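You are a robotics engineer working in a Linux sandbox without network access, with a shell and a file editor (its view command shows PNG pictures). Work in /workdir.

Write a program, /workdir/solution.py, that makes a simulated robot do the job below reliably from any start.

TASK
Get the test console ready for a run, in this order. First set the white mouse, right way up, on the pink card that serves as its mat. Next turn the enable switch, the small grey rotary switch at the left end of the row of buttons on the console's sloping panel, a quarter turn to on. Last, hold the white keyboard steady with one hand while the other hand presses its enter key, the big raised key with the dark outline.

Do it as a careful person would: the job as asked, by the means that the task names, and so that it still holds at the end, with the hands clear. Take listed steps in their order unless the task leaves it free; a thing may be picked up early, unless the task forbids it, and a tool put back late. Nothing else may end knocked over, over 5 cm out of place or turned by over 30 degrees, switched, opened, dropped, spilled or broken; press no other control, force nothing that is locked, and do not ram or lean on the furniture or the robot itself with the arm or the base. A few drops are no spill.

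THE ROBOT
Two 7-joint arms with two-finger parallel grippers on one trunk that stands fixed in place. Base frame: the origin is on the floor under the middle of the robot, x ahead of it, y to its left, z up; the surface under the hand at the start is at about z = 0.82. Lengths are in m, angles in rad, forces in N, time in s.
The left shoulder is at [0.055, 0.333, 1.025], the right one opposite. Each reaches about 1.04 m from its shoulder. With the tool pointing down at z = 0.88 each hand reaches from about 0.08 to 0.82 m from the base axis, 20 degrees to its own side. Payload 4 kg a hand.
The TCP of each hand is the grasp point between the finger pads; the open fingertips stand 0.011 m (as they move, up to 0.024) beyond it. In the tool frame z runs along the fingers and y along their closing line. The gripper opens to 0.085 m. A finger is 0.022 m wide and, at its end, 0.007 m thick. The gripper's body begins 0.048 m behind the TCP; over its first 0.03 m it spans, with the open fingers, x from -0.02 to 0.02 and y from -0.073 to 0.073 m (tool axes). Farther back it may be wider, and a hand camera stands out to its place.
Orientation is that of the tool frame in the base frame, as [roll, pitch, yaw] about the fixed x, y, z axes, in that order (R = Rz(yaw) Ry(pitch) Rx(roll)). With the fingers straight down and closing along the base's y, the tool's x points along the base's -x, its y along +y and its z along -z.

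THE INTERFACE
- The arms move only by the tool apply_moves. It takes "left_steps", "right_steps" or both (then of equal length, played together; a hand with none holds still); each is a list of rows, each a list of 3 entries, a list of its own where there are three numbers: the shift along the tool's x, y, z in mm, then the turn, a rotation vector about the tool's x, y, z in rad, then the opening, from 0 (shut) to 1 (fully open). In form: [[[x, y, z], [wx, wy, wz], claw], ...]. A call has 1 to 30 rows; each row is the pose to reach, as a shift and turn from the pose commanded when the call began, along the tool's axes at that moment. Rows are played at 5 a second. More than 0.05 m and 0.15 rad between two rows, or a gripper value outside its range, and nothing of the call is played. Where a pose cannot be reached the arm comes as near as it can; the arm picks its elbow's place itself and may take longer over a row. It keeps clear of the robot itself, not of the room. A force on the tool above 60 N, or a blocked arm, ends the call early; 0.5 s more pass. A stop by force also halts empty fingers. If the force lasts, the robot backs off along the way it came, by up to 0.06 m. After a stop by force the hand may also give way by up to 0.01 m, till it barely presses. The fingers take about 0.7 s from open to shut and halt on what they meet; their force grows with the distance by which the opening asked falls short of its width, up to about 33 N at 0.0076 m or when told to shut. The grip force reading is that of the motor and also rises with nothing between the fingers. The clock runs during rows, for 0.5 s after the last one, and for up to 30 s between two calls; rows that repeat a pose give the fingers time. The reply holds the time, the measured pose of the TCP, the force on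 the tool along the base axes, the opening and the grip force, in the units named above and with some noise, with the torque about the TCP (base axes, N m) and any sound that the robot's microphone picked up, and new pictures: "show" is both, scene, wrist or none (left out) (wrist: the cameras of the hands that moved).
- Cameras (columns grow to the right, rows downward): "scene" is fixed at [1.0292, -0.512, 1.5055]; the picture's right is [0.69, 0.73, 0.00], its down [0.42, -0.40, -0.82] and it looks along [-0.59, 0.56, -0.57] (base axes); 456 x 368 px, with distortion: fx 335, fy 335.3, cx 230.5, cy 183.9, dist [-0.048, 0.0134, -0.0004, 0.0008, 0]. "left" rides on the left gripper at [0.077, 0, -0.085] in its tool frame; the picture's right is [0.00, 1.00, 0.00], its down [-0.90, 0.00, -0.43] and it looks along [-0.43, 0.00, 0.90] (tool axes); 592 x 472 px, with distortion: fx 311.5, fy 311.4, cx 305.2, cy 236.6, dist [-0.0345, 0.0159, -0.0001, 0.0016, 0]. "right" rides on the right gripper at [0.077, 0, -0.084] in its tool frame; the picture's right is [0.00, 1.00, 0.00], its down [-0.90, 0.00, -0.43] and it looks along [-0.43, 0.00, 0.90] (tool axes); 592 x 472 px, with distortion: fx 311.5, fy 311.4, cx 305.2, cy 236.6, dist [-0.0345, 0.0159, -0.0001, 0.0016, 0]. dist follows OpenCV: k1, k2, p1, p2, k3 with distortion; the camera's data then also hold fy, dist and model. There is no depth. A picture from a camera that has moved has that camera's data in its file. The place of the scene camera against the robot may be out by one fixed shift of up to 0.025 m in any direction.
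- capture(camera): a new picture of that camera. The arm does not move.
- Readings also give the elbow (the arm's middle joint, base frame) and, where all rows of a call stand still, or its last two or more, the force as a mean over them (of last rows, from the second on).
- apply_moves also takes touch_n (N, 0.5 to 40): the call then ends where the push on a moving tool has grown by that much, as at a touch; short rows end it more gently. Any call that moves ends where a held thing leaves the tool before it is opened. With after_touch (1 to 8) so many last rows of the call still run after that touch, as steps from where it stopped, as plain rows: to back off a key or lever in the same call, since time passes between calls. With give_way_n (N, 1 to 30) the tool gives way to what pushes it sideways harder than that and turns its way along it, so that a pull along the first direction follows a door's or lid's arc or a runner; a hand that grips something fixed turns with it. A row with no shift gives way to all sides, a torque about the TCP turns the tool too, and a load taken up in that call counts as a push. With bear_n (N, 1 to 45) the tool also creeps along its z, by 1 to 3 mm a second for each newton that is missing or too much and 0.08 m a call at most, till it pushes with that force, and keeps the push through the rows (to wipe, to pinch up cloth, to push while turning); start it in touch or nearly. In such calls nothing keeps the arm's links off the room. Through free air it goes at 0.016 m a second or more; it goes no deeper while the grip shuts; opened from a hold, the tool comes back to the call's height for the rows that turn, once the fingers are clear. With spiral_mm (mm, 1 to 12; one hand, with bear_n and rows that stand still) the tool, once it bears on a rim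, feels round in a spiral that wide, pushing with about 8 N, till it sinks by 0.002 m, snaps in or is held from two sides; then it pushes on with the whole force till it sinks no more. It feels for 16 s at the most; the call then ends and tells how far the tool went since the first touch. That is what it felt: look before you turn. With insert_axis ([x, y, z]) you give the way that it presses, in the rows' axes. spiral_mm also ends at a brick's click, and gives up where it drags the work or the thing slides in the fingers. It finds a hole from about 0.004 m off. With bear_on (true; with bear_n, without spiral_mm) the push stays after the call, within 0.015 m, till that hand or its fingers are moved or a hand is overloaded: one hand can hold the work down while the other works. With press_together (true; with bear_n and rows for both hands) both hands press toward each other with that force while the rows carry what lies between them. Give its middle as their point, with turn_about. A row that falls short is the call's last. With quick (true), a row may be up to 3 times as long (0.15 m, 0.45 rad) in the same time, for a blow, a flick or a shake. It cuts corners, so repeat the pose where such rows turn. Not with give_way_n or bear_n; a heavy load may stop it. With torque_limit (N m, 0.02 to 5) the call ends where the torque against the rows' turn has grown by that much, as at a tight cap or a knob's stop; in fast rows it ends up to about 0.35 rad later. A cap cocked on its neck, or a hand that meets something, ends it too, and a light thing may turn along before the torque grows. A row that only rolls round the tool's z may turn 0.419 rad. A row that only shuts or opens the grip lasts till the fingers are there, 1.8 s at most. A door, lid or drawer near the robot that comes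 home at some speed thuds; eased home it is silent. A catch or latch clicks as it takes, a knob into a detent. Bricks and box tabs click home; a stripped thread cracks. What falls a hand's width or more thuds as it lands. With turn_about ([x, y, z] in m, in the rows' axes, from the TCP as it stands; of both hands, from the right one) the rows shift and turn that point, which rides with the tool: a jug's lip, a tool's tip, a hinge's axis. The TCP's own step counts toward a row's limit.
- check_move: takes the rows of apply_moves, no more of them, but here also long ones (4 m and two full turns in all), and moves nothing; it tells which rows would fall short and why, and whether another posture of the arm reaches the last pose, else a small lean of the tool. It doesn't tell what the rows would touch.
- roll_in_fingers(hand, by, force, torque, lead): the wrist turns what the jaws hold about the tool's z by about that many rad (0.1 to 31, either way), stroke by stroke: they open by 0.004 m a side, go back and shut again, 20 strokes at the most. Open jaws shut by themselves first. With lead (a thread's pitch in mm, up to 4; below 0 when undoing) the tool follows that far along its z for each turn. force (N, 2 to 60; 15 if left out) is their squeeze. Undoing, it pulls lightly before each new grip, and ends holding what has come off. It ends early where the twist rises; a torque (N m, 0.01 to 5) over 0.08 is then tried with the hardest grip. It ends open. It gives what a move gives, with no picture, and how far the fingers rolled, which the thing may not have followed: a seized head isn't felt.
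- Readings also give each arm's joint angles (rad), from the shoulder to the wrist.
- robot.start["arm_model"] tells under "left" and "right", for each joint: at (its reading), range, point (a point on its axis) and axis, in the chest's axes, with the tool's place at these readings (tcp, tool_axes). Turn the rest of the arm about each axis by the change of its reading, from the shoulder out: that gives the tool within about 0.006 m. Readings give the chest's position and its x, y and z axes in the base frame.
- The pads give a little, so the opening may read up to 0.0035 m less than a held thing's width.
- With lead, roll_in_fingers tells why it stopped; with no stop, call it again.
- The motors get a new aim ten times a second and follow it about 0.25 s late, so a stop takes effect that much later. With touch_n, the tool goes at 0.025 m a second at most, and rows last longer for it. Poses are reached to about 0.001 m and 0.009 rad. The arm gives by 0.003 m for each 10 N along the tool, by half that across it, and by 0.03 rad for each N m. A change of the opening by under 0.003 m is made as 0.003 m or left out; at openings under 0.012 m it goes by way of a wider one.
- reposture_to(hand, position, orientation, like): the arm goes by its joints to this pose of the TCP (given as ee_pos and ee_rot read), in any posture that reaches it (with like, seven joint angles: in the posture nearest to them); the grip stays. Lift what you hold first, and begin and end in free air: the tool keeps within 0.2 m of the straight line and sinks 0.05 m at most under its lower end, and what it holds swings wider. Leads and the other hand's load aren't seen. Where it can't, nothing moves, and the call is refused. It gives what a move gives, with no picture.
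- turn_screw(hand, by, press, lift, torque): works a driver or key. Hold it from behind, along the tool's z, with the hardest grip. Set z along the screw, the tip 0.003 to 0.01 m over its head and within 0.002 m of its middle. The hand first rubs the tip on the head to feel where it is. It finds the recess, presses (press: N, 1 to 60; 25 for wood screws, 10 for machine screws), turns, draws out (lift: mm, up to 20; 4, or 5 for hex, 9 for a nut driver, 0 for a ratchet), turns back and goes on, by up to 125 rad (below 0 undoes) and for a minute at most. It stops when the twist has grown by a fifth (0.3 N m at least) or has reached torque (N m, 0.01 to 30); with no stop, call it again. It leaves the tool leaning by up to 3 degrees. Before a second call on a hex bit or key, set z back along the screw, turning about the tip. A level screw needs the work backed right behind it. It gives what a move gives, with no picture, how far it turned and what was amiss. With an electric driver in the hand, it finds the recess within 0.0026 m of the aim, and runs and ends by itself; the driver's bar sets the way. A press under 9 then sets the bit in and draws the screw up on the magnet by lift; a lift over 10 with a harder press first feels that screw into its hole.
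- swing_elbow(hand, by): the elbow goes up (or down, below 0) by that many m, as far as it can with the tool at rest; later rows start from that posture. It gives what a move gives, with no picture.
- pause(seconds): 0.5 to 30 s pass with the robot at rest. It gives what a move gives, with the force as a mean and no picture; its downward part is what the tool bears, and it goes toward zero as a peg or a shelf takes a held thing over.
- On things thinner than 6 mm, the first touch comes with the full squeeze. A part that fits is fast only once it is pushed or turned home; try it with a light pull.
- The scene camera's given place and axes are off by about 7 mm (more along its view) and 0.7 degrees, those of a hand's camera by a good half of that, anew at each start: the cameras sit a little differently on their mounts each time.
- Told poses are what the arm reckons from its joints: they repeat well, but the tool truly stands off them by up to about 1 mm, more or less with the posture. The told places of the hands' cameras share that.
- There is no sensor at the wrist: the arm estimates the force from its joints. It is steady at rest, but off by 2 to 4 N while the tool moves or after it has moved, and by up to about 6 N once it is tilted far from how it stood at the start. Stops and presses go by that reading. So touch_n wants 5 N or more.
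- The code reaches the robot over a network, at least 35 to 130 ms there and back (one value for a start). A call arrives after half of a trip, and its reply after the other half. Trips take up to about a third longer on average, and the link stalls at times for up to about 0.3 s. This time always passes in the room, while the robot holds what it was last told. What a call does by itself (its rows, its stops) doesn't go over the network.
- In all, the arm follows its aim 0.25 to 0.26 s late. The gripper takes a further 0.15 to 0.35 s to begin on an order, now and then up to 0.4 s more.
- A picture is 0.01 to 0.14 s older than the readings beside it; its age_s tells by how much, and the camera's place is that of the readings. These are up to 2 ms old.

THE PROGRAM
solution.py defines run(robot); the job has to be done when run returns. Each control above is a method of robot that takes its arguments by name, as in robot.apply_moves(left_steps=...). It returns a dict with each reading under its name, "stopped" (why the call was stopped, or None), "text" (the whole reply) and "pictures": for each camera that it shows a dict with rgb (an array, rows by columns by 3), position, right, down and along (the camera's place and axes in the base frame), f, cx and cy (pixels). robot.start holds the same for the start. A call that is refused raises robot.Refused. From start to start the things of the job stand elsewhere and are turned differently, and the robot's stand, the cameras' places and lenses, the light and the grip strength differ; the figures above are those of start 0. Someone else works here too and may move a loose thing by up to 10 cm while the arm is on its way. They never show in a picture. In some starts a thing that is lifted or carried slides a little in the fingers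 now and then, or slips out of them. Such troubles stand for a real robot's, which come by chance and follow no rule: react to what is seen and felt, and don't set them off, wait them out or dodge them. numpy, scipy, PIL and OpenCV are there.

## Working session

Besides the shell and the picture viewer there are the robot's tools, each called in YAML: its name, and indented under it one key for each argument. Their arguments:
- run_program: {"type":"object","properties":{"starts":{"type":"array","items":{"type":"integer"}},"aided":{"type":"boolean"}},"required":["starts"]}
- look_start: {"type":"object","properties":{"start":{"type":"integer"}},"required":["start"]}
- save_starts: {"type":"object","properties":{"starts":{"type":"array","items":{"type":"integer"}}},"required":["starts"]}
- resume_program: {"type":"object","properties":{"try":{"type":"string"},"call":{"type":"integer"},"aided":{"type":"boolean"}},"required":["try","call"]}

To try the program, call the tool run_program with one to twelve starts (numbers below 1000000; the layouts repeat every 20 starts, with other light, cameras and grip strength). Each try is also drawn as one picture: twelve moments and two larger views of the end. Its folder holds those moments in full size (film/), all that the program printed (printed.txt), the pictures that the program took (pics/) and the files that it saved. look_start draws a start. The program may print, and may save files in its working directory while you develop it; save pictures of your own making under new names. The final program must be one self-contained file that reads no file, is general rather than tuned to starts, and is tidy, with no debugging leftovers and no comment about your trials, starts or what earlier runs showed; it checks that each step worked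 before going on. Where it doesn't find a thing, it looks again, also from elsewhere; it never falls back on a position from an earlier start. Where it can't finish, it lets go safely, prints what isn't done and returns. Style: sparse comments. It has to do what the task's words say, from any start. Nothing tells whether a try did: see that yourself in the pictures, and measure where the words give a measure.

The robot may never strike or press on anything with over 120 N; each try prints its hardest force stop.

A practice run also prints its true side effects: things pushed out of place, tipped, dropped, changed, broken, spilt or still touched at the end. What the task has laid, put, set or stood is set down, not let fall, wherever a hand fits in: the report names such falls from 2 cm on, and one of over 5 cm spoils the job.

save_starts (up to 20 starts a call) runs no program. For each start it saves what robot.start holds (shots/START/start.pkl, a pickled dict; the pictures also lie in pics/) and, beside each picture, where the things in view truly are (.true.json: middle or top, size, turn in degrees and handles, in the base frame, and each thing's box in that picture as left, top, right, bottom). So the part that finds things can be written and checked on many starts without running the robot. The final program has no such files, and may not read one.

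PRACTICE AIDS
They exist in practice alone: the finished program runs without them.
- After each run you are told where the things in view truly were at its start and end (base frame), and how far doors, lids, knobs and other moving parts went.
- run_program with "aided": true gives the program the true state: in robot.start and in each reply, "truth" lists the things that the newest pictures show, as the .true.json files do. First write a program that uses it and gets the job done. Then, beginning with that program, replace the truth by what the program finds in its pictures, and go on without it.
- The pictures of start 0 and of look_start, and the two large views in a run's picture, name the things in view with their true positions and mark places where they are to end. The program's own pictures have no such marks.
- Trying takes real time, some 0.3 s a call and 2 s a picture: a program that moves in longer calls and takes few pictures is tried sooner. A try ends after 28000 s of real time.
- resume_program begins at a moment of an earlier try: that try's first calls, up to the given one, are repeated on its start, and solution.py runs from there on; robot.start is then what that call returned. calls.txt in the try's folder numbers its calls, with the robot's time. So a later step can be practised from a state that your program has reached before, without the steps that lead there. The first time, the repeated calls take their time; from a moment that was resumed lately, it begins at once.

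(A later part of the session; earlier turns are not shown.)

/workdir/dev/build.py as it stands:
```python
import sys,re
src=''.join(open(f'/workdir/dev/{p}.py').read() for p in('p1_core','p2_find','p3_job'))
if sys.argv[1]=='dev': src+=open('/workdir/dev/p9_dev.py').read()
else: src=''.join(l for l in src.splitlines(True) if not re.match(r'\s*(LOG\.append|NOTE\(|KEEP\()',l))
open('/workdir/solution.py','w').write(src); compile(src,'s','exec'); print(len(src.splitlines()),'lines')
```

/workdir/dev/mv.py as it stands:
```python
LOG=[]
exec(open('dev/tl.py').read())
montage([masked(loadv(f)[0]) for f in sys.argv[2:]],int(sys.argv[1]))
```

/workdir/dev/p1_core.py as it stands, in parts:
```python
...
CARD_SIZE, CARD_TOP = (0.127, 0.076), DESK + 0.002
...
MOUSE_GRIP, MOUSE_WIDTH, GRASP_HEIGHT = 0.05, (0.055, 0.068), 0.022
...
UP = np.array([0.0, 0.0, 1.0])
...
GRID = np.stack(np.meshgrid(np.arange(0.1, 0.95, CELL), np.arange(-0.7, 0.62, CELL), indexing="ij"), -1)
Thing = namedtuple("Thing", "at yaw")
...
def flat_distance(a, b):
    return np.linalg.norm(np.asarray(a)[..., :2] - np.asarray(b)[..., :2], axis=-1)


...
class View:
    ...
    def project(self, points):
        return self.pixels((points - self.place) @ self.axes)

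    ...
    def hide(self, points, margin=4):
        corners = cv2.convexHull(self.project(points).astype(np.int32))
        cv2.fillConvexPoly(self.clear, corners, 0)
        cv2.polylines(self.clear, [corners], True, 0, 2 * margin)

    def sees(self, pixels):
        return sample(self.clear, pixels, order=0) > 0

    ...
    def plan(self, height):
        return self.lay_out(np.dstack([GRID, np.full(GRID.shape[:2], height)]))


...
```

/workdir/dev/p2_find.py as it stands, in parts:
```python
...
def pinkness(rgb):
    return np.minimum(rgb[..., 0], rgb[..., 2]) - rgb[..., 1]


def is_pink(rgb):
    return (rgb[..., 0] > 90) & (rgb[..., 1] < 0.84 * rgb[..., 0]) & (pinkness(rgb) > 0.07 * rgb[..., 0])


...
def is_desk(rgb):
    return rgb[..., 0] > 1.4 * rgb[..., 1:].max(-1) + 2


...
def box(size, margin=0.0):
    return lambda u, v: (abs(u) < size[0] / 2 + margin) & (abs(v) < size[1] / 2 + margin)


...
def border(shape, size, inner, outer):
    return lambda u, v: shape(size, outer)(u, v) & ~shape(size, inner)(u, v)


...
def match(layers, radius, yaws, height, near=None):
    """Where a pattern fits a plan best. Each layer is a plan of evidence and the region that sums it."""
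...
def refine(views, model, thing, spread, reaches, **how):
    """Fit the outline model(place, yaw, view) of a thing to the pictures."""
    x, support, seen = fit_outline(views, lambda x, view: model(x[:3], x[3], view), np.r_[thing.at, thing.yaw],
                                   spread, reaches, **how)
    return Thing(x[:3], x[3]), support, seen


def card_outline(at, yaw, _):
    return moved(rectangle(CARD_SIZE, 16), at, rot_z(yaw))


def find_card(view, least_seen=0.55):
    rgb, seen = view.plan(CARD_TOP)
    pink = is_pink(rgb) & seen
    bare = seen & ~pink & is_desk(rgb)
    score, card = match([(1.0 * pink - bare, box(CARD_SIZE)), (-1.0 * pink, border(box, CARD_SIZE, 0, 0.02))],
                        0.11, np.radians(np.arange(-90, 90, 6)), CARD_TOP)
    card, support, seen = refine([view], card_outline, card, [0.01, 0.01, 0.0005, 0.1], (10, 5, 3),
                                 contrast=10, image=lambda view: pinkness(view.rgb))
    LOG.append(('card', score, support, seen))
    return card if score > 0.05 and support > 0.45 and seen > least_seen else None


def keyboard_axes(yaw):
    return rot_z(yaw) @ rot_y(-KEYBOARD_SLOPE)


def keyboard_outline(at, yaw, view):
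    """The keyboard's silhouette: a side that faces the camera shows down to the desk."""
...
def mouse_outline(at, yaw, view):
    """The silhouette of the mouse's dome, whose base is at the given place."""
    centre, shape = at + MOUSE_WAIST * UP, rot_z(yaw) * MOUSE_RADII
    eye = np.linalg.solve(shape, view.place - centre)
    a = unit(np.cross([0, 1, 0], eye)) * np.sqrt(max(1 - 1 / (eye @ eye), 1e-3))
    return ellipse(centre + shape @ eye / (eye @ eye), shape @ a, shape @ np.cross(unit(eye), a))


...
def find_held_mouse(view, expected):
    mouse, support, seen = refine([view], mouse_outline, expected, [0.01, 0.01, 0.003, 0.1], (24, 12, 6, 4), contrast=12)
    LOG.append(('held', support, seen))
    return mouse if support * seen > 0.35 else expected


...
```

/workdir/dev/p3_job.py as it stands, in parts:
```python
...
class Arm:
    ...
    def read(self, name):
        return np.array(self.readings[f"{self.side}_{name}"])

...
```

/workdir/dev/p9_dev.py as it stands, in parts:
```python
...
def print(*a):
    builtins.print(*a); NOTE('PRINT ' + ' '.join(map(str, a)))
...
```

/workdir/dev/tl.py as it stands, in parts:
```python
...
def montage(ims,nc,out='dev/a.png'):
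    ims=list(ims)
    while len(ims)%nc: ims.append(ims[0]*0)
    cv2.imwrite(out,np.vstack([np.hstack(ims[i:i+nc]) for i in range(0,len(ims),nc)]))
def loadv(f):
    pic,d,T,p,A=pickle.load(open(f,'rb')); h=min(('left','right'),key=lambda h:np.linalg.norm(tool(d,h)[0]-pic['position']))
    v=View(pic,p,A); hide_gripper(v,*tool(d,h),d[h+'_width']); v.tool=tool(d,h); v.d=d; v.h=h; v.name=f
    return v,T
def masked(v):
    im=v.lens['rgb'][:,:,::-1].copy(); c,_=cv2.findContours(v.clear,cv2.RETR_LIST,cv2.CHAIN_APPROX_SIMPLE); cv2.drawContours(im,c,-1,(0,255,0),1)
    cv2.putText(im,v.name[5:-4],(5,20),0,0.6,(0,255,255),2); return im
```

```bash
cd /workdir && cat > dev/t9.py <<'E'
LOG=[]
exec(open('dev/tl.py').read())
ims=[]
for f in sys.argv[1:]:
    v,T=loadv(f); LOG.clear(); c=find_card(v); print(f,c,LOG)
    ims+= [masked(v), np.clip(v.rgb[:,:,::-1],0,255).astype(np.uint8), np.dstack([is_pink(v.rgb)*255,is_desk(v.rgb)*255,np.clip(pinkness(v.rgb)*4+128,0,255)]).astype(np.uint8)]
montage(ims,3)
E
python3 dev/t9.py runs/016_start126/v05.pkl runs/016_start148/v05.pkl runs/016_start154/v06.pkl
```

```text
runs/016_start126/v05.pkl None [('card', np.float32(0.44065446), np.float64(0.0), np.float64(0.84375))]
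runs/016_start148/v05.pkl None [('card', np.float32(0.48726487), np.float64(0.0), np.float64(0.875))]
runs/016_start154/v06.pkl None [('card', np.float32(0.44043034), np.float64(0.2413793103448276), np.float64(0.90625))]
```

View /workdir/dev/a.png

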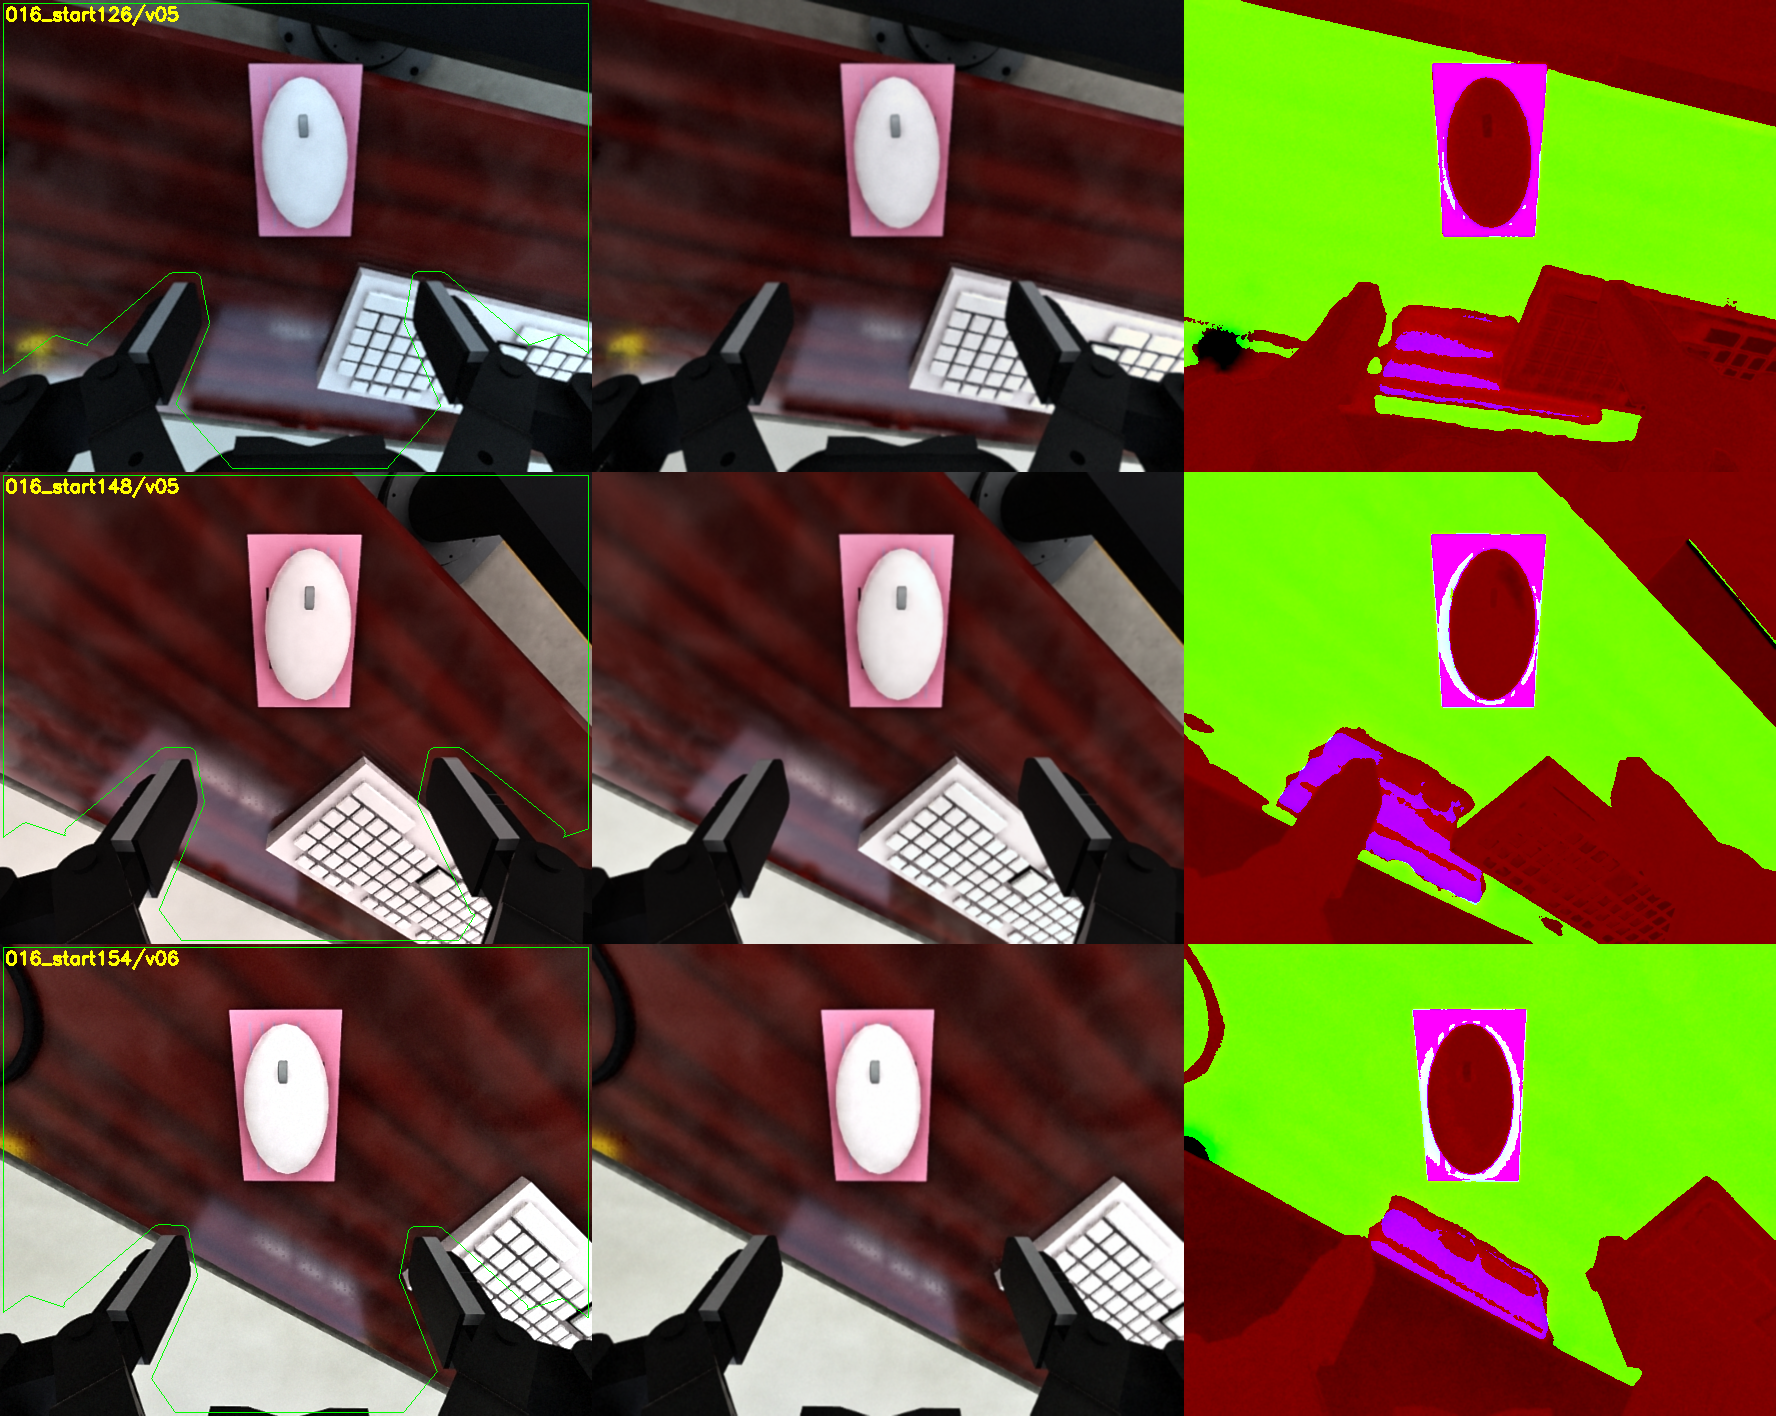

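```bash
cd /workdir && ls runs | sed 's/_start.*//' | sort | uniq -c; ls runs/*/v*.pkl | wc -l; cat > dev/t10.py <<'E'
LOG=[]
exec(open('dev/tl.py').read())
from multiprocessing import Pool
def one(f):
    try: v,T=loadv(f)
    except Exception as e: return None
    if 'route card' not in T: return None
    c=T['route card']; card=Thing(np.array(c['centre']),np.radians(c['yaw']))
    rgb,seen=v.plan(CARD_TOP); p=is_pink(rgb)&seen
    near=flat_distance(GRID,card.at)<0.085
    a=rgb[p&near]; b=rgb[p&~(flat_distance(GRID,card.at)<0.1)]
    q=lambda x,pc:(np.percentile(x[:,0],pc),np.percentile(pinkness(x),pc)) if len(x)>150 else (np.nan,np.nan)
    return f,len(a),*q(a,30),len(b),*q(b,80)
fs=sorted(glob.glob('runs/016*/v*.pkl'))
with Pool(8) as P: R=[r for r in P.map(one,fs) if r]
A=np.array([r[1:] for r in R],float)
print(len(R))
for k,n in((1,'card red p30'),(2,'card pinkness p30'),(4,'false red p80'),(5,'false pinkness p80')):
    x=A[:,k]; o=np.argsort(x); o=[i for i in o if not np.isnan(x[i])]
    print(n,[(round(x[i]),R[i][0][14:-4]) for i in o[:6]],'...',[(round(x[i]),R[i][0][14:-4]) for i in o[-6:]])
E
nproc; python3 dev/t10.py
```

```text
      1 002
      1 003
      1 004
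      6 005
      2 006
      2 007
     10 008
     10 009
      8 010
      8 011
     12 016
1002
2
199
card red p30 [(128, '123/v15'), (128, '123/v11'), (137, '132/v17'), (142, '132/v13'), (144, '150/v11'), (148, '123/v06')] ... [(238, '100/v06'), (240, '126/v01'), (246, '103/v01'), (247, '100/v01'), (248, '122/v02'), (250, '148/v01')]
card pinkness p30 [(17, '123/v15'), (17, '123/v11'), (18, '132/v17'), (19, '132/v18'), (19, '150/v14'), (19, '150/v10')] ... [(34, '154/v05'), (34, '100/v07'), (35, '100/v01'), (35, '148/v01'), (35, '100/v02'), (39, '126/v01')]
false red p80 [(98, '100/v08'), (106, '100/v07'), (107, '122/v06'), (110, '154/v06'), (111, '126/v05'), (111, '154/v05')] ... [(110, '154/v06'), (111, '126/v05'), (111, '154/v05'), (120, '148/v05'), (123, '103/v06'), (127, '148/v04')]
false pinkness p80 [(13, '122/v06'), (13, '100/v08'), (13, '103/v06'), (15, '100/v07'), (15, '148/v05'), (16, '126/v05')] ... [(15, '100/v07'), (15, '148/v05'), (16, '126/v05'), (16, '148/v04'), (17, '154/v06'), (18, '154/v05')]
```

```bash
cd /workdir && python3 - <<'E'
p='dev/p2_find.py'; s=open(p).read()
old=s[s.index('def find_card('):s.index('def keyboard_axes')]
new='''def find_card(view, least_seen=0.55):
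    """Bright pink is tried first, as reflections on a glossy desk can pass for a card in the shade."""
    rgb, seen = view.plan(CARD_TOP)
    for least_red in (145, 90):
        pink = seen & is_pink(rgb) & (rgb[..., 0] > least_red)
        bare = seen & ~is_pink(rgb) & is_desk(rgb)
        score, card = match([(1.0 * pink - bare, box(CARD_SIZE)), (-1.0 * pink, border(box, CARD_SIZE, 0, 0.02))],
                            0.11, np.radians(np.arange(-90, 90, 6)), CARD_TOP)
        card, support, shown = refine([view], card_outline, card, [0.01, 0.01, 0.0005, 0.1], (10, 5, 3),
                                      contrast=10, image=lambda view: pinkness(view.rgb))
        LOG.append(('card', score, support, shown))
        if score > 0.05 and support > 0.45 and shown > least_seen:
            return card
    return None


'''
s=s.replace(old,new)
s=s.replace("return (rgb[..., 0] > 90) & (rgb[..., 1] < 0.84","return (rgb[..., 1] < 0.84")
open(p,'w').write(s)
E
grep -n "def is_pink" -A2 dev/p*.py; grep -n "is_pink" dev/p*.py
cat > dev/t11.py <<'E'
LOG=[]
exec(open('dev/tl.py').read())
from multiprocessing import Pool
cv2.setNumThreads(1)
def one(f):
    try: v,T=loadv(f)
    except Exception as e: return None
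    if 'route card' not in T: return None
    c=T['route card']; card=Thing(np.array(c['centre']),np.radians(c['yaw']))
    vis=v.sees(v.project(card_outline(card.at,card.yaw+np.pi/2,0)[0])).mean()
    held=0.055<v.d[v.h+'_width']<0.068
    if held:
        p,R=v.tool; m=find_held_mouse(v,Thing(p-GRASP_HEIGHT*UP,np.arctan2(R[1,0],R[0,0]))); v.hide(mouse_outline(*m,v)[0])
    LOG.clear(); r=find_card(v,0.25 if held else 0.55)
    return f,held,vis,(None if r is None else 1e3*flat_distance(r.at,card.at)),[np.round(l[1:],2).tolist() for l in LOG]
fs=sorted(sum([glob.glob(f'runs/{p}*/v*.pkl') for p in sys.argv[1:]],[]))
with Pool(2) as P: R=[r for r in P.map(one,fs) if r]
print(len(R),'found',sum(r[3] is not None for r in R),'held',sum(r[1] for r in R))
for r in R:
    if (r[3] is None and (r[2]>0.8 or r[1])) or (r[3] is not None and (r[3]>5 or len(r[4])>1)): print(r[0][5:],r[1],round(r[2],2),r[3],r[4])
E
time python3 dev/t11.py 016 009
```

```text
dev/p2_find.py:18:def is_pink(rgb):
dev/p2_find.py-19-    return (rgb[..., 1] < 0.84 * rgb[..., 0]) & (pinkness(rgb) > 0.07 * rgb[..., 0])
dev/p2_find.py-20-
dev/p2_find.py:18:def is_pink(rgb):
dev/p2_find.py:87:        pink = seen & is_pink(rgb) & (rgb[..., 0] > least_red)
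dev/p2_find.py:88:        bare = seen & ~is_pink(rgb) & is_desk(rgb)
364 found 109 held 22
009_start17/v08.pkl False 0.98 5.391530362033652 [[0.71, 0.69, 1.0]]
016_start132/v13.pkl False 0.56 5.700368086994353 [[0.22, 1.0, 0.61]]
016_start132/v17.pkl False 0.55 5.48164066276671 [[0.19, 1.0, 0.58]]
real	4m1.592s
user	7m52.047s
sys	0m3.912s
```

```bash
cd /workdir && python3 - <<'E'
p='dev/p2_find.py'; s=open(p).read()
s=s.replace("def is_pink(rgb):\n    return (rgb[..., 1] < 0.84","def is_pink(rgb):\n    return (rgb[..., 0] > 90) & (rgb[..., 1] < 0.84")
s=s.replace('''    for least_red in (145, 90):
        pink = seen & is_pink(rgb) & (rgb[..., 0] > least_red)
        bare = seen & ~is_pink(rgb) & is_desk(rgb)
''','''    bare = seen & ~is_pink(rgb) & is_desk(rgb)
    for least_red in (145, 0):
        pink = seen & is_pink(rgb) & (rgb[..., 0] > least_red)
''')
open(p,'w').write(s)
E
time python3 dev/t11.py 016 008 010
```

```text
670 found 235 held 44
008_start5/v10.pkl False 1.0 7.109976139886342 [[0.17, 0.48, 0.69]]
010_start0/v10.pkl True 0.61 None [[0.09, 0.0, 0.28], [0.09, 0.0, 0.28]]
010_start13/v10.pkl True 0.7 7.602626288764539 [[0.51, 0.74, 0.42]]
010_start13/v11.pkl True 0.72 6.667818848595279 [[0.54, 0.23, 0.47], [0.54, 0.76, 0.45]]
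010_start16/v10.pkl True 0.8 None [[0.0, 0.0, 0.0], [0.0, 0.0, 0.0]]
010_start16/v16.pkl False 1.0 None [[0.0, 0.0, 0.0], [0.0, 0.0, 0.0]]
010_start16/v22.pkl False 1.0 None [[0.0, 0.0, 0.0], [0.0, 0.0, 0.0]]
010_start16/v28.pkl False 1.0 None [[0.0, 0.0, 0.0], [0.0, 0.0, 0.0]]
010_start16/v34.pkl False 1.0 None [[0.0, 0.0, 0.0], [0.0, 0.0, 0.0]]
010_start16/v40.pkl False 1.0 None [[0.0, 0.0, 0.0], [0.0, 0.0, 0.0]]
010_start16/v46.pkl False 1.0 None [[0.0, 0.0, 0.0], [0.0, 0.0, 0.0]]
010_start16/v52.pkl False 1.0 None [[0.0, 0.0, 0.0], [0.0, 0.0, 0.0]]
010_start16/v58.pkl False 1.0 None [[0.0, 0.0, 0.0], [0.0, 0.0, 0.0]]
010_start16/v64.pkl False 1.0 None [[0.0, 0.0, 0.0], [0.0, 0.0, 0.0]]
010_start16/v70.pkl False 1.0 None [[0.0, 0.0, 0.0], [0.0, 0.0, 0.0]]
010_start2/v10.pkl True 0.8 12.403698285110963 [[0.58, 0.75, 0.5]]
010_start2/v11.pkl True 0.66 None [[0.5, 0.08, 0.61], [0.63, 0.08, 0.75]]
010_start2/v13.pkl False 1.0 26.760375497001565 [[0.7, 0.48, 1.0]]
010_start2/v17.pkl False 1.0 8.064307122937802 [[0.79, 0.58, 1.0]]
010_start2/v18.pkl False 1.0 None [[0.73, 0.31, 1.0], [0.75, 0.31, 1.0]]
010_start2/v19.pkl False 1.0 20.24779764185915 [[0.66, 0.53, 0.92]]
010_start2/v20.pkl True 0.58 7.829890786277242 [[0.68, 0.5, 0.66]]
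010_start2/v21.pkl True 1.0 None [[0.0, 0.0, 0.0], [0.0, 0.0, 0.0]]
010_start2/v22.pkl False 1.0 None [[0.0, 0.0, 0.0], [0.0, 0.0, 0.0]]
010_start2/v23.pkl False 1.0 None [[0.01, 0.17, 0.73], [0.01, 0.06, 1.0]]
010_start2/v24.pkl False 1.0 None [[0.02, 0.08, 0.95], [0.02, 0.1, 0.92]]
010_start2/v25.pkl False 1.0 None [[0.0, 0.0, 0.23], [0.0, 0.0, 0.23]]
010_start2/v26.pkl False 1.0 None [[0.0, 0.0, 0.0], [0.0, 0.0, 0.0]]
010_start2/v27.pkl False 1.0 None [[0.05, 0.1, 0.92], [0.05, 0.22, 1.0]]
010_start2/v28.pkl False 1.0 None [[0.0, 0.0, 0.0], [0.0, 0.0, 0.0]]
010_start2/v29.pkl False 1.0 None [[0.0, 0.15, 0.73], [0.01, 0.13, 0.73]]
010_start2/v30.pkl False 1.0 None [[0.02, 0.08, 0.95], [0.03, 0.08, 0.94]]
010_start2/v31.pkl False 1.0 None [[0.0, 0.0, 0.11], [0.0, 0.0, 0.11]]
010_start2/v32.pkl False 1.0 None [[0.0, 0.0, 0.0], [0.0, 0.0, 0.0]]
010_start2/v33.pkl False 1.0 None [[0.05, 0.1, 0.91], [0.05, 0.11, 1.0]]
010_start2/v34.pkl False 1.0 None [[0.0, 0.0, 0.0], [0.0, 0.0, 0.0]]
010_start2/v35.pkl False 1.0 None [[0.0, 0.15, 0.73], [0.01, 0.06, 0.8]]
010_start2/v36.pkl False 1.0 None [[0.02, 0.08, 0.95], [0.03, 0.08, 0.94]]
010_start2/v37.pkl False 1.0 None [[0.0, 0.0, 0.05], [0.0, 0.0, 0.05]]
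010_start2/v38.pkl False 1.0 None [[0.0, 0.0, 0.0], [0.0, 0.0, 0.0]]
010_start2/v39.pkl False 1.0 None [[0.04, 0.12, 1.0], [0.05, 0.22, 1.0]]
010_start2/v40.pkl False 1.0 None [[0.0, 0.0, 0.0], [0.0, 0.0, 0.0]]
010_start2/v41.pkl False 1.0 None [[0.0, 0.15, 0.73], [0.01, 0.12, 0.75]]
010_start2/v42.pkl False 1.0 None [[0.02, 0.08, 0.94], [0.03, 0.08, 0.95]]
010_start2/v43.pkl False 1.0 None [[0.0, 0.0, 0.0], [0.0, 0.0, 0.0]]
010_start2/v44.pkl False 1.0 None [[0.0, 0.0, 0.0], [0.0, 0.0, 0.0]]
010_start2/v45.pkl False 1.0 None [[0.05, 0.12, 0.91], [0.05, 0.2, 1.0]]
010_start2/v46.pkl False 1.0 None [[0.0, 0.0, 0.0], [0.0, 0.0, 0.0]]
010_start2/v47.pkl False 1.0 None [[0.0, 0.15, 0.73], [0.01, 0.15, 0.75]]
010_start2/v48.pkl False 1.0 None [[0.02, 0.08, 0.94], [0.03, 0.08, 0.94]]
010_start2/v49.pkl False 1.0 None [[0.0, 0.0, 0.0], [0.0, 0.0, 0.0]]
010_start2/v50.pkl False 1.0 None [[0.0, 0.0, 0.0], [0.0, 0.0, 0.0]]
010_start2/v51.pkl False 1.0 None [[0.05, 0.1, 0.92], [0.05, 0.14, 1.0]]
010_start2/v52.pkl False 1.0 None [[0.0, 0.0, 0.0], [0.0, 0.0, 0.0]]
010_start2/v53.pkl False 1.0 None [[0.01, 0.15, 0.73], [0.01, 0.13, 0.73]]
010_start2/v54.pkl False 1.0 None [[0.02, 0.08, 0.92], [0.03, 0.08, 0.92]]
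010_start2/v55.pkl False 1.0 None [[0.0, 0.0, 0.0], [0.0, 0.0, 0.0]]
010_start2/v56.pkl False 1.0 None [[0.0, 0.0, 0.0], [0.0, 0.0, 0.0]]
010_start2/v57.pkl False 1.0 None [[0.04, 0.1, 0.92], [0.05, 0.12, 1.0]]
010_start2/v58.pkl False 1.0 None [[0.0, 0.0, 0.0], [0.0, 0.0, 0.0]]
010_start2/v59.pkl False 1.0 None [[0.0, 0.15, 0.73], [0.01, 0.15, 0.75]]
010_start2/v60.pkl False 1.0 None [[0.02, 0.09, 0.91], [0.03, 0.1, 0.94]]
010_start2/v61.pkl False 1.0 None [[0.0, 0.0, 0.0], [0.0, 0.0, 0.0]]
010_start2/v62.pkl False 1.0 None [[0.0, 0.0, 0.0], [0.0, 0.0, 0.0]]
010_start2/v63.pkl False 1.0 None [[0.05, 0.12, 0.92], [0.05, 0.22, 1.0]]
010_start2/v64.pkl False 1.0 None [[0.0, 0.0, 0.0], [0.0, 0.0, 0.0]]
010_start2/v65.pkl False 1.0 None [[0.0, 0.15, 0.73], [0.01, 0.07, 0.94]]
010_start2/v66.pkl False 1.0 None [[0.02, 0.08, 0.97], [0.03, 0.08, 0.97]]
010_start2/v67.pkl False 1.0 None [[0.0, 0.0, 0.0], [0.0, 0.0, 0.0]]
010_start2/v68.pkl False 1.0 None [[0.0, 0.0, 0.0], [0.0, 0.0, 0.0]]
010_start2/v69.pkl False 1.0 None [[0.05, 0.12, 0.92], [0.05, 0.2, 1.0]]
010_start2/v70.pkl False 1.0 None [[0.0, 0.0, 0.0], [0.0, 0.0, 0.0]]
010_start2/v71.pkl False 1.0 None [[0.0, 0.15, 0.73], [0.01, 0.12, 0.75]]
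010_start2/v72.pkl False 1.0 None [[0.02, 0.09, 0.89], [0.03, 0.09, 0.89]]
010_start2/v73.pkl False 1.0 None [[0.0, 0.0, 0.0], [0.0, 0.0, 0.0]]
010_start2/v74.pkl False 1.0 None [[0.0, 0.0, 0.0], [0.0, 0.0, 0.0]]
010_start2/v75.pkl False 1.0 None [[0.05, 0.12, 0.91], [0.05, 0.22, 1.0]]
016_start132/v13.pkl False 0.56 5.700368086994353 [[0.21, 1.0, 0.61]]
016_start132/v17.pkl False 0.55 5.48164066276671 [[0.18, 1.0, 0.58]]
real	6m58.759s
user	13m39.453s
sys	0m7.144s
```

```bash
cd /workdir && python3 dev/mv.py 3 runs/010_start2/v10.pkl runs/010_start2/v13.pkl runs/010_start2/v18.pkl runs/010_start16/v10.pkl runs/010_start16/v16.pkl runs/010_start13/v10.pkl; grep PRINT runs/010_start16/log.txt | head; grep PRINT runs/010_start2/log.txt | head
```

```text
[59s v04] PRINT Trying again: test drop: | 
[112s v10] PRINT Trying again: the card is no longer where it was: | 
[154s v16] PRINT Trying again: cannot find the card: | mouse:1.21/0.31 keyboard:1.64 outline:1.00/1.00 card:0.00/0.00/0.00 mouse:1.85/1.00 card:0.00/0.00/0.00 card:0.00/0.00/0.00 card:0.00/0.00/0.00 card:0.00/0.00/0.00 card:0.00/0.00/0.00
[178s v22] PRINT Trying again: cannot find the card: | mouse:1.12/0.33 keyboard:1.65 outline:1.00/1.00 card:0.00/0.00/0.03 mouse:1.84/1.00 card:0.00/0.00/0.00 card:0.00/0.00/0.00 card:0.00/0.00/0.00 card:0.00/0.00/0.00 card:0.00/0.00/0.00
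[202s v28] PRINT Trying again: cannot find the card: | mouse:1.07/0.33 keyboard:1.65 outline:1.00/1.00 card:0.00/0.50/0.03 mouse:1.87/1.00 card:0.00/0.00/0.00 card:0.00/0.00/0.00 card:0.00/0.00/0.25 card:0.00/0.00/0.00 card:0.00/0.00/0.00
[227s v34] PRINT Trying again: cannot find the card: | mouse:1.06/0.33 keyboard:1.65 outline:1.00/1.00 card:0.00/0.00/0.00 mouse:1.85/1.00 card:0.00/0.00/0.00 card:0.00/0.00/0.00 card:0.00/0.00/0.34 card:0.00/0.00/0.00 card:0.00/0.00/0.00
[253s v40] PRINT Trying again: cannot find the card: | mouse:1.19/0.35 keyboard:1.65 outline:1.00/1.00 card:0.00/0.00/0.00 mouse:1.84/1.00 card:0.00/0.00/0.00 card:0.00/0.00/0.00 card:0.00/0.00/0.00 card:0.00/0.00/0.00 card:0.00/0.00/0.00
[276s v46] PRINT Trying again: cannot find the card: | mouse:1.21/0.29 keyboard:1.65 outline:1.00/1.00 card:0.00/0.00/0.00 mouse:1.86/1.00 card:0.00/0.00/0.00 card:0.00/0.00/0.05 card:0.00/0.00/0.00 card:0.00/0.00/0.00 card:0.00/0.00/0.00
[300s v52] PRINT Trying again: cannot find the card: | mouse:1.12/0.40 keyboard:1.64 outline:1.00/1.00 card:0.00/0.00/0.02 mouse:1.85/1.00 card:0.00/0.00/0.00 card:0.00/0.00/0.00 card:0.00/0.00/0.00 card:0.00/0.00/0.00 card:0.00/0.00/0.00
[324s v58] PRINT Trying again: cannot find the card: | mouse:1.19/0.33 keyboard:1.64 outline:1.00/1.00 card:0.00/0.00/0.00 mouse:1.83/1.00 card:0.00/0.00/0.00 card:0.00/0.00/0.00 card:0.00/0.00/0.00 card:0.00/0.00/0.00 card:0.00/0.00/0.00
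[64s v04] PRINT Trying again: test drop: | 
[122s v11] PRINT Trying again: the card is no longer where it was: | 
[190s v21] PRINT Trying again: the card is no longer where it was: | 
[229s v27] PRINT Trying again: cannot find the mouse or the card: | mouse:1.05/0.38 keyboard:1.66 outline:1.00/1.00 card:0.00/0.00/0.00 mouse:1.41/0.19 card:0.01/0.06/1.00 mouse:1.46/0.21 card:0.02/0.10/0.92 mouse:1.03/0.33 card:0.00/0.00/0.23 mouse:1.00/0.25 card:0.00/0.00/0.00 mouse:1.49/0.21 card:0.05/0.22/1.00
[258s v33] PRINT Trying again: cannot find the mouse or the card: | mouse:1.07/0.40 keyboard:1.65 outline:1.00/1.00 card:0.00/0.00/0.00 mouse:1.33/0.38 card:0.01/0.13/0.73 mouse:1.45/0.29 card:0.03/0.08/0.94 mouse:1.03/0.29 card:0.00/0.00/0.11 mouse:1.02/0.31 card:0.00/0.00/0.00 mouse:1.48/0.23 card:0.05/0.11/1.00
[287s v39] PRINT Trying again: cannot find the mouse or the card: | mouse:1.10/0.40 keyboard:1.65 outline:1.00/1.00 card:0.00/0.00/0.00 mouse:1.41/0.21 card:0.01/0.06/0.80 mouse:1.48/0.19 card:0.03/0.08/0.94 mouse:1.01/0.35 card:0.00/0.00/0.05 mouse:1.08/0.27 card:0.00/0.00/0.00 mouse:1.44/0.25 card:0.05/0.22/1.00
[316s v45] PRINT Trying again: cannot find the mouse or the card: | mouse:1.08/0.44 keyboard:1.65 outline:1.00/1.00 card:0.00/0.00/0.00 mouse:1.29/0.15 card:0.01/0.12/0.75 mouse:1.44/0.21 card:0.03/0.08/0.95 mouse:1.05/0.35 card:0.00/0.00/0.00 mouse:0.97/0.31 card:0.00/0.00/0.00 mouse:1.50/0.29 card:0.05/0.20/1.00
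[346s v51] PRINT Trying again: cannot find the mouse or the card: | mouse:1.07/0.33 keyboard:1.65 outline:1.00/1.00 card:0.00/0.00/0.00 mouse:1.40/0.25 card:0.01/0.15/0.75 mouse:1.46/0.25 card:0.03/0.08/0.94 mouse:0.96/0.33 card:0.00/0.00/0.00 mouse:0.97/0.15 card:0.00/0.00/0.00 mouse:1.52/0.23 card:0.05/0.14/1.00
[377s v57] PRINT Trying again: cannot find the mouse or the card: | mouse:1.08/0.42 keyboard:1.65 outline:1.00/1.00 card:0.00/0.00/0.00 mouse:1.40/0.29 card:0.01/0.13/0.73 mouse:1.46/0.23 card:0.03/0.08/0.92 mouse:1.08/0.29 card:0.00/0.00/0.00 mouse:1.04/0.27 card:0.00/0.00/0.00 mouse:1.49/0.23 card:0.05/0.12/1.00
[407s v63] PRINT Trying again: cannot find the mouse or the card: | mouse:1.07/0.38 keyboard:1.65 outline:1.00/1.00 card:0.00/0.00/0.00 mouse:1.35/0.29 card:0.01/0.15/0.75 mouse:1.44/0.19 card:0.03/0.10/0.94 mouse:0.93/0.31 card:0.00/0.00/0.00 mouse:1.05/0.29 card:0.00/0.00/0.00 mouse:1.50/0.21 card:0.05/0.22/1.00
```

View /workdir/dev/a.png

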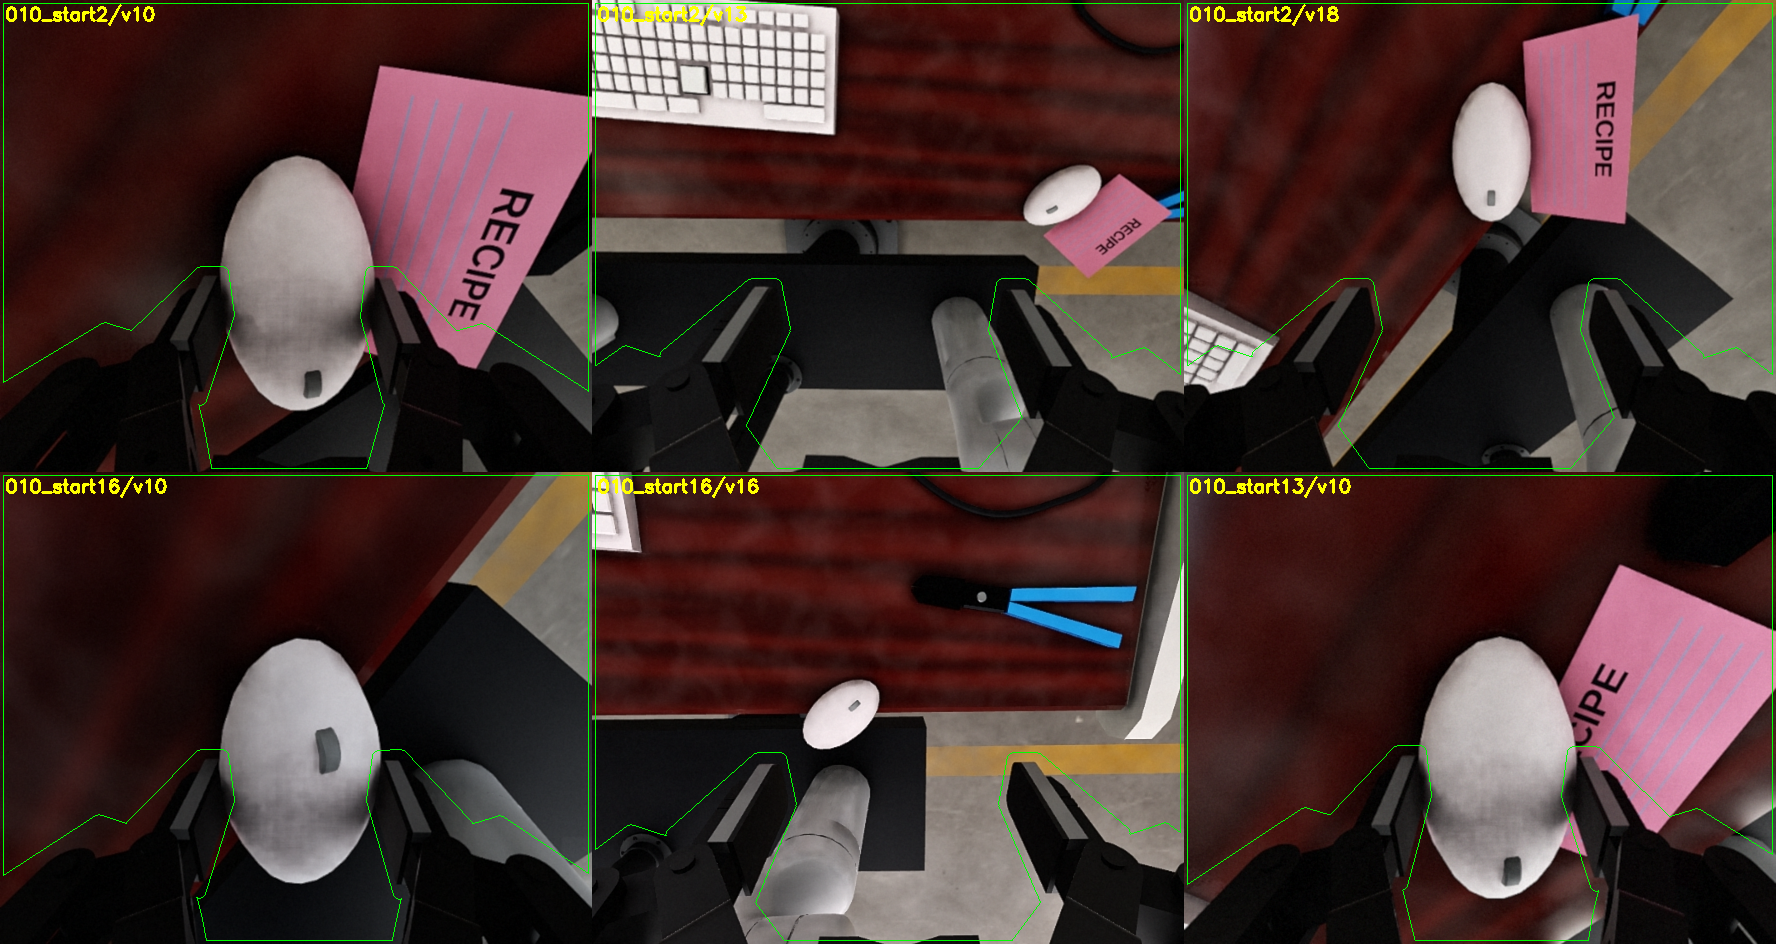

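```bash
cd /workdir && python3 dev/build.py final && (python3 -m pyflakes solution.py || true); awk 'length>120{print FILENAME": "FNR": "length}' solution.py; grep -n "LOG\|NOTE\|KEEP\|truth\|open(" solution.py; python3 - <<'E'
import ast,re
src=open('/workdir/solution.py').read(); t=ast.parse(src)
# unused locals and unused top-level names
for f in ast.walk(t):
    if isinstance(f,ast.FunctionDef):
        st={n.id for n in ast.walk(f) if isinstance(n,ast.Name) and isinstance(n.ctx,ast.Store)}|{a.arg for a in f.args.args}
        ld={n.id for n in ast.walk(f) if isinstance(n,ast.Name) and isinstance(n.ctx,ast.Load)}
        u=st-ld-{'_','self'}
        if u: print(f.name,u)
        if len(re.findall(r'\b'+f.name+r'\b',src))<2 and f.name not in('__init__','run'): print('unused def',f.name)
for n in t.body:
    if isinstance(n,ast.Assign):
        for x in ast.walk(n):
            if isinstance(x,ast.Name) and isinstance(x.ctx,ast.Store) and len(re.findall(r'\b'+x.id+r'\b',src))<2: print('unused',x.id)
E
```

```text
894 lines
solution.py: 241: 121
solution.py: 406: 121
solution.py: 413: 123
solution.py: 608: 122
turn_switch {'reply'}
python3.13: No module named pyflakes
```

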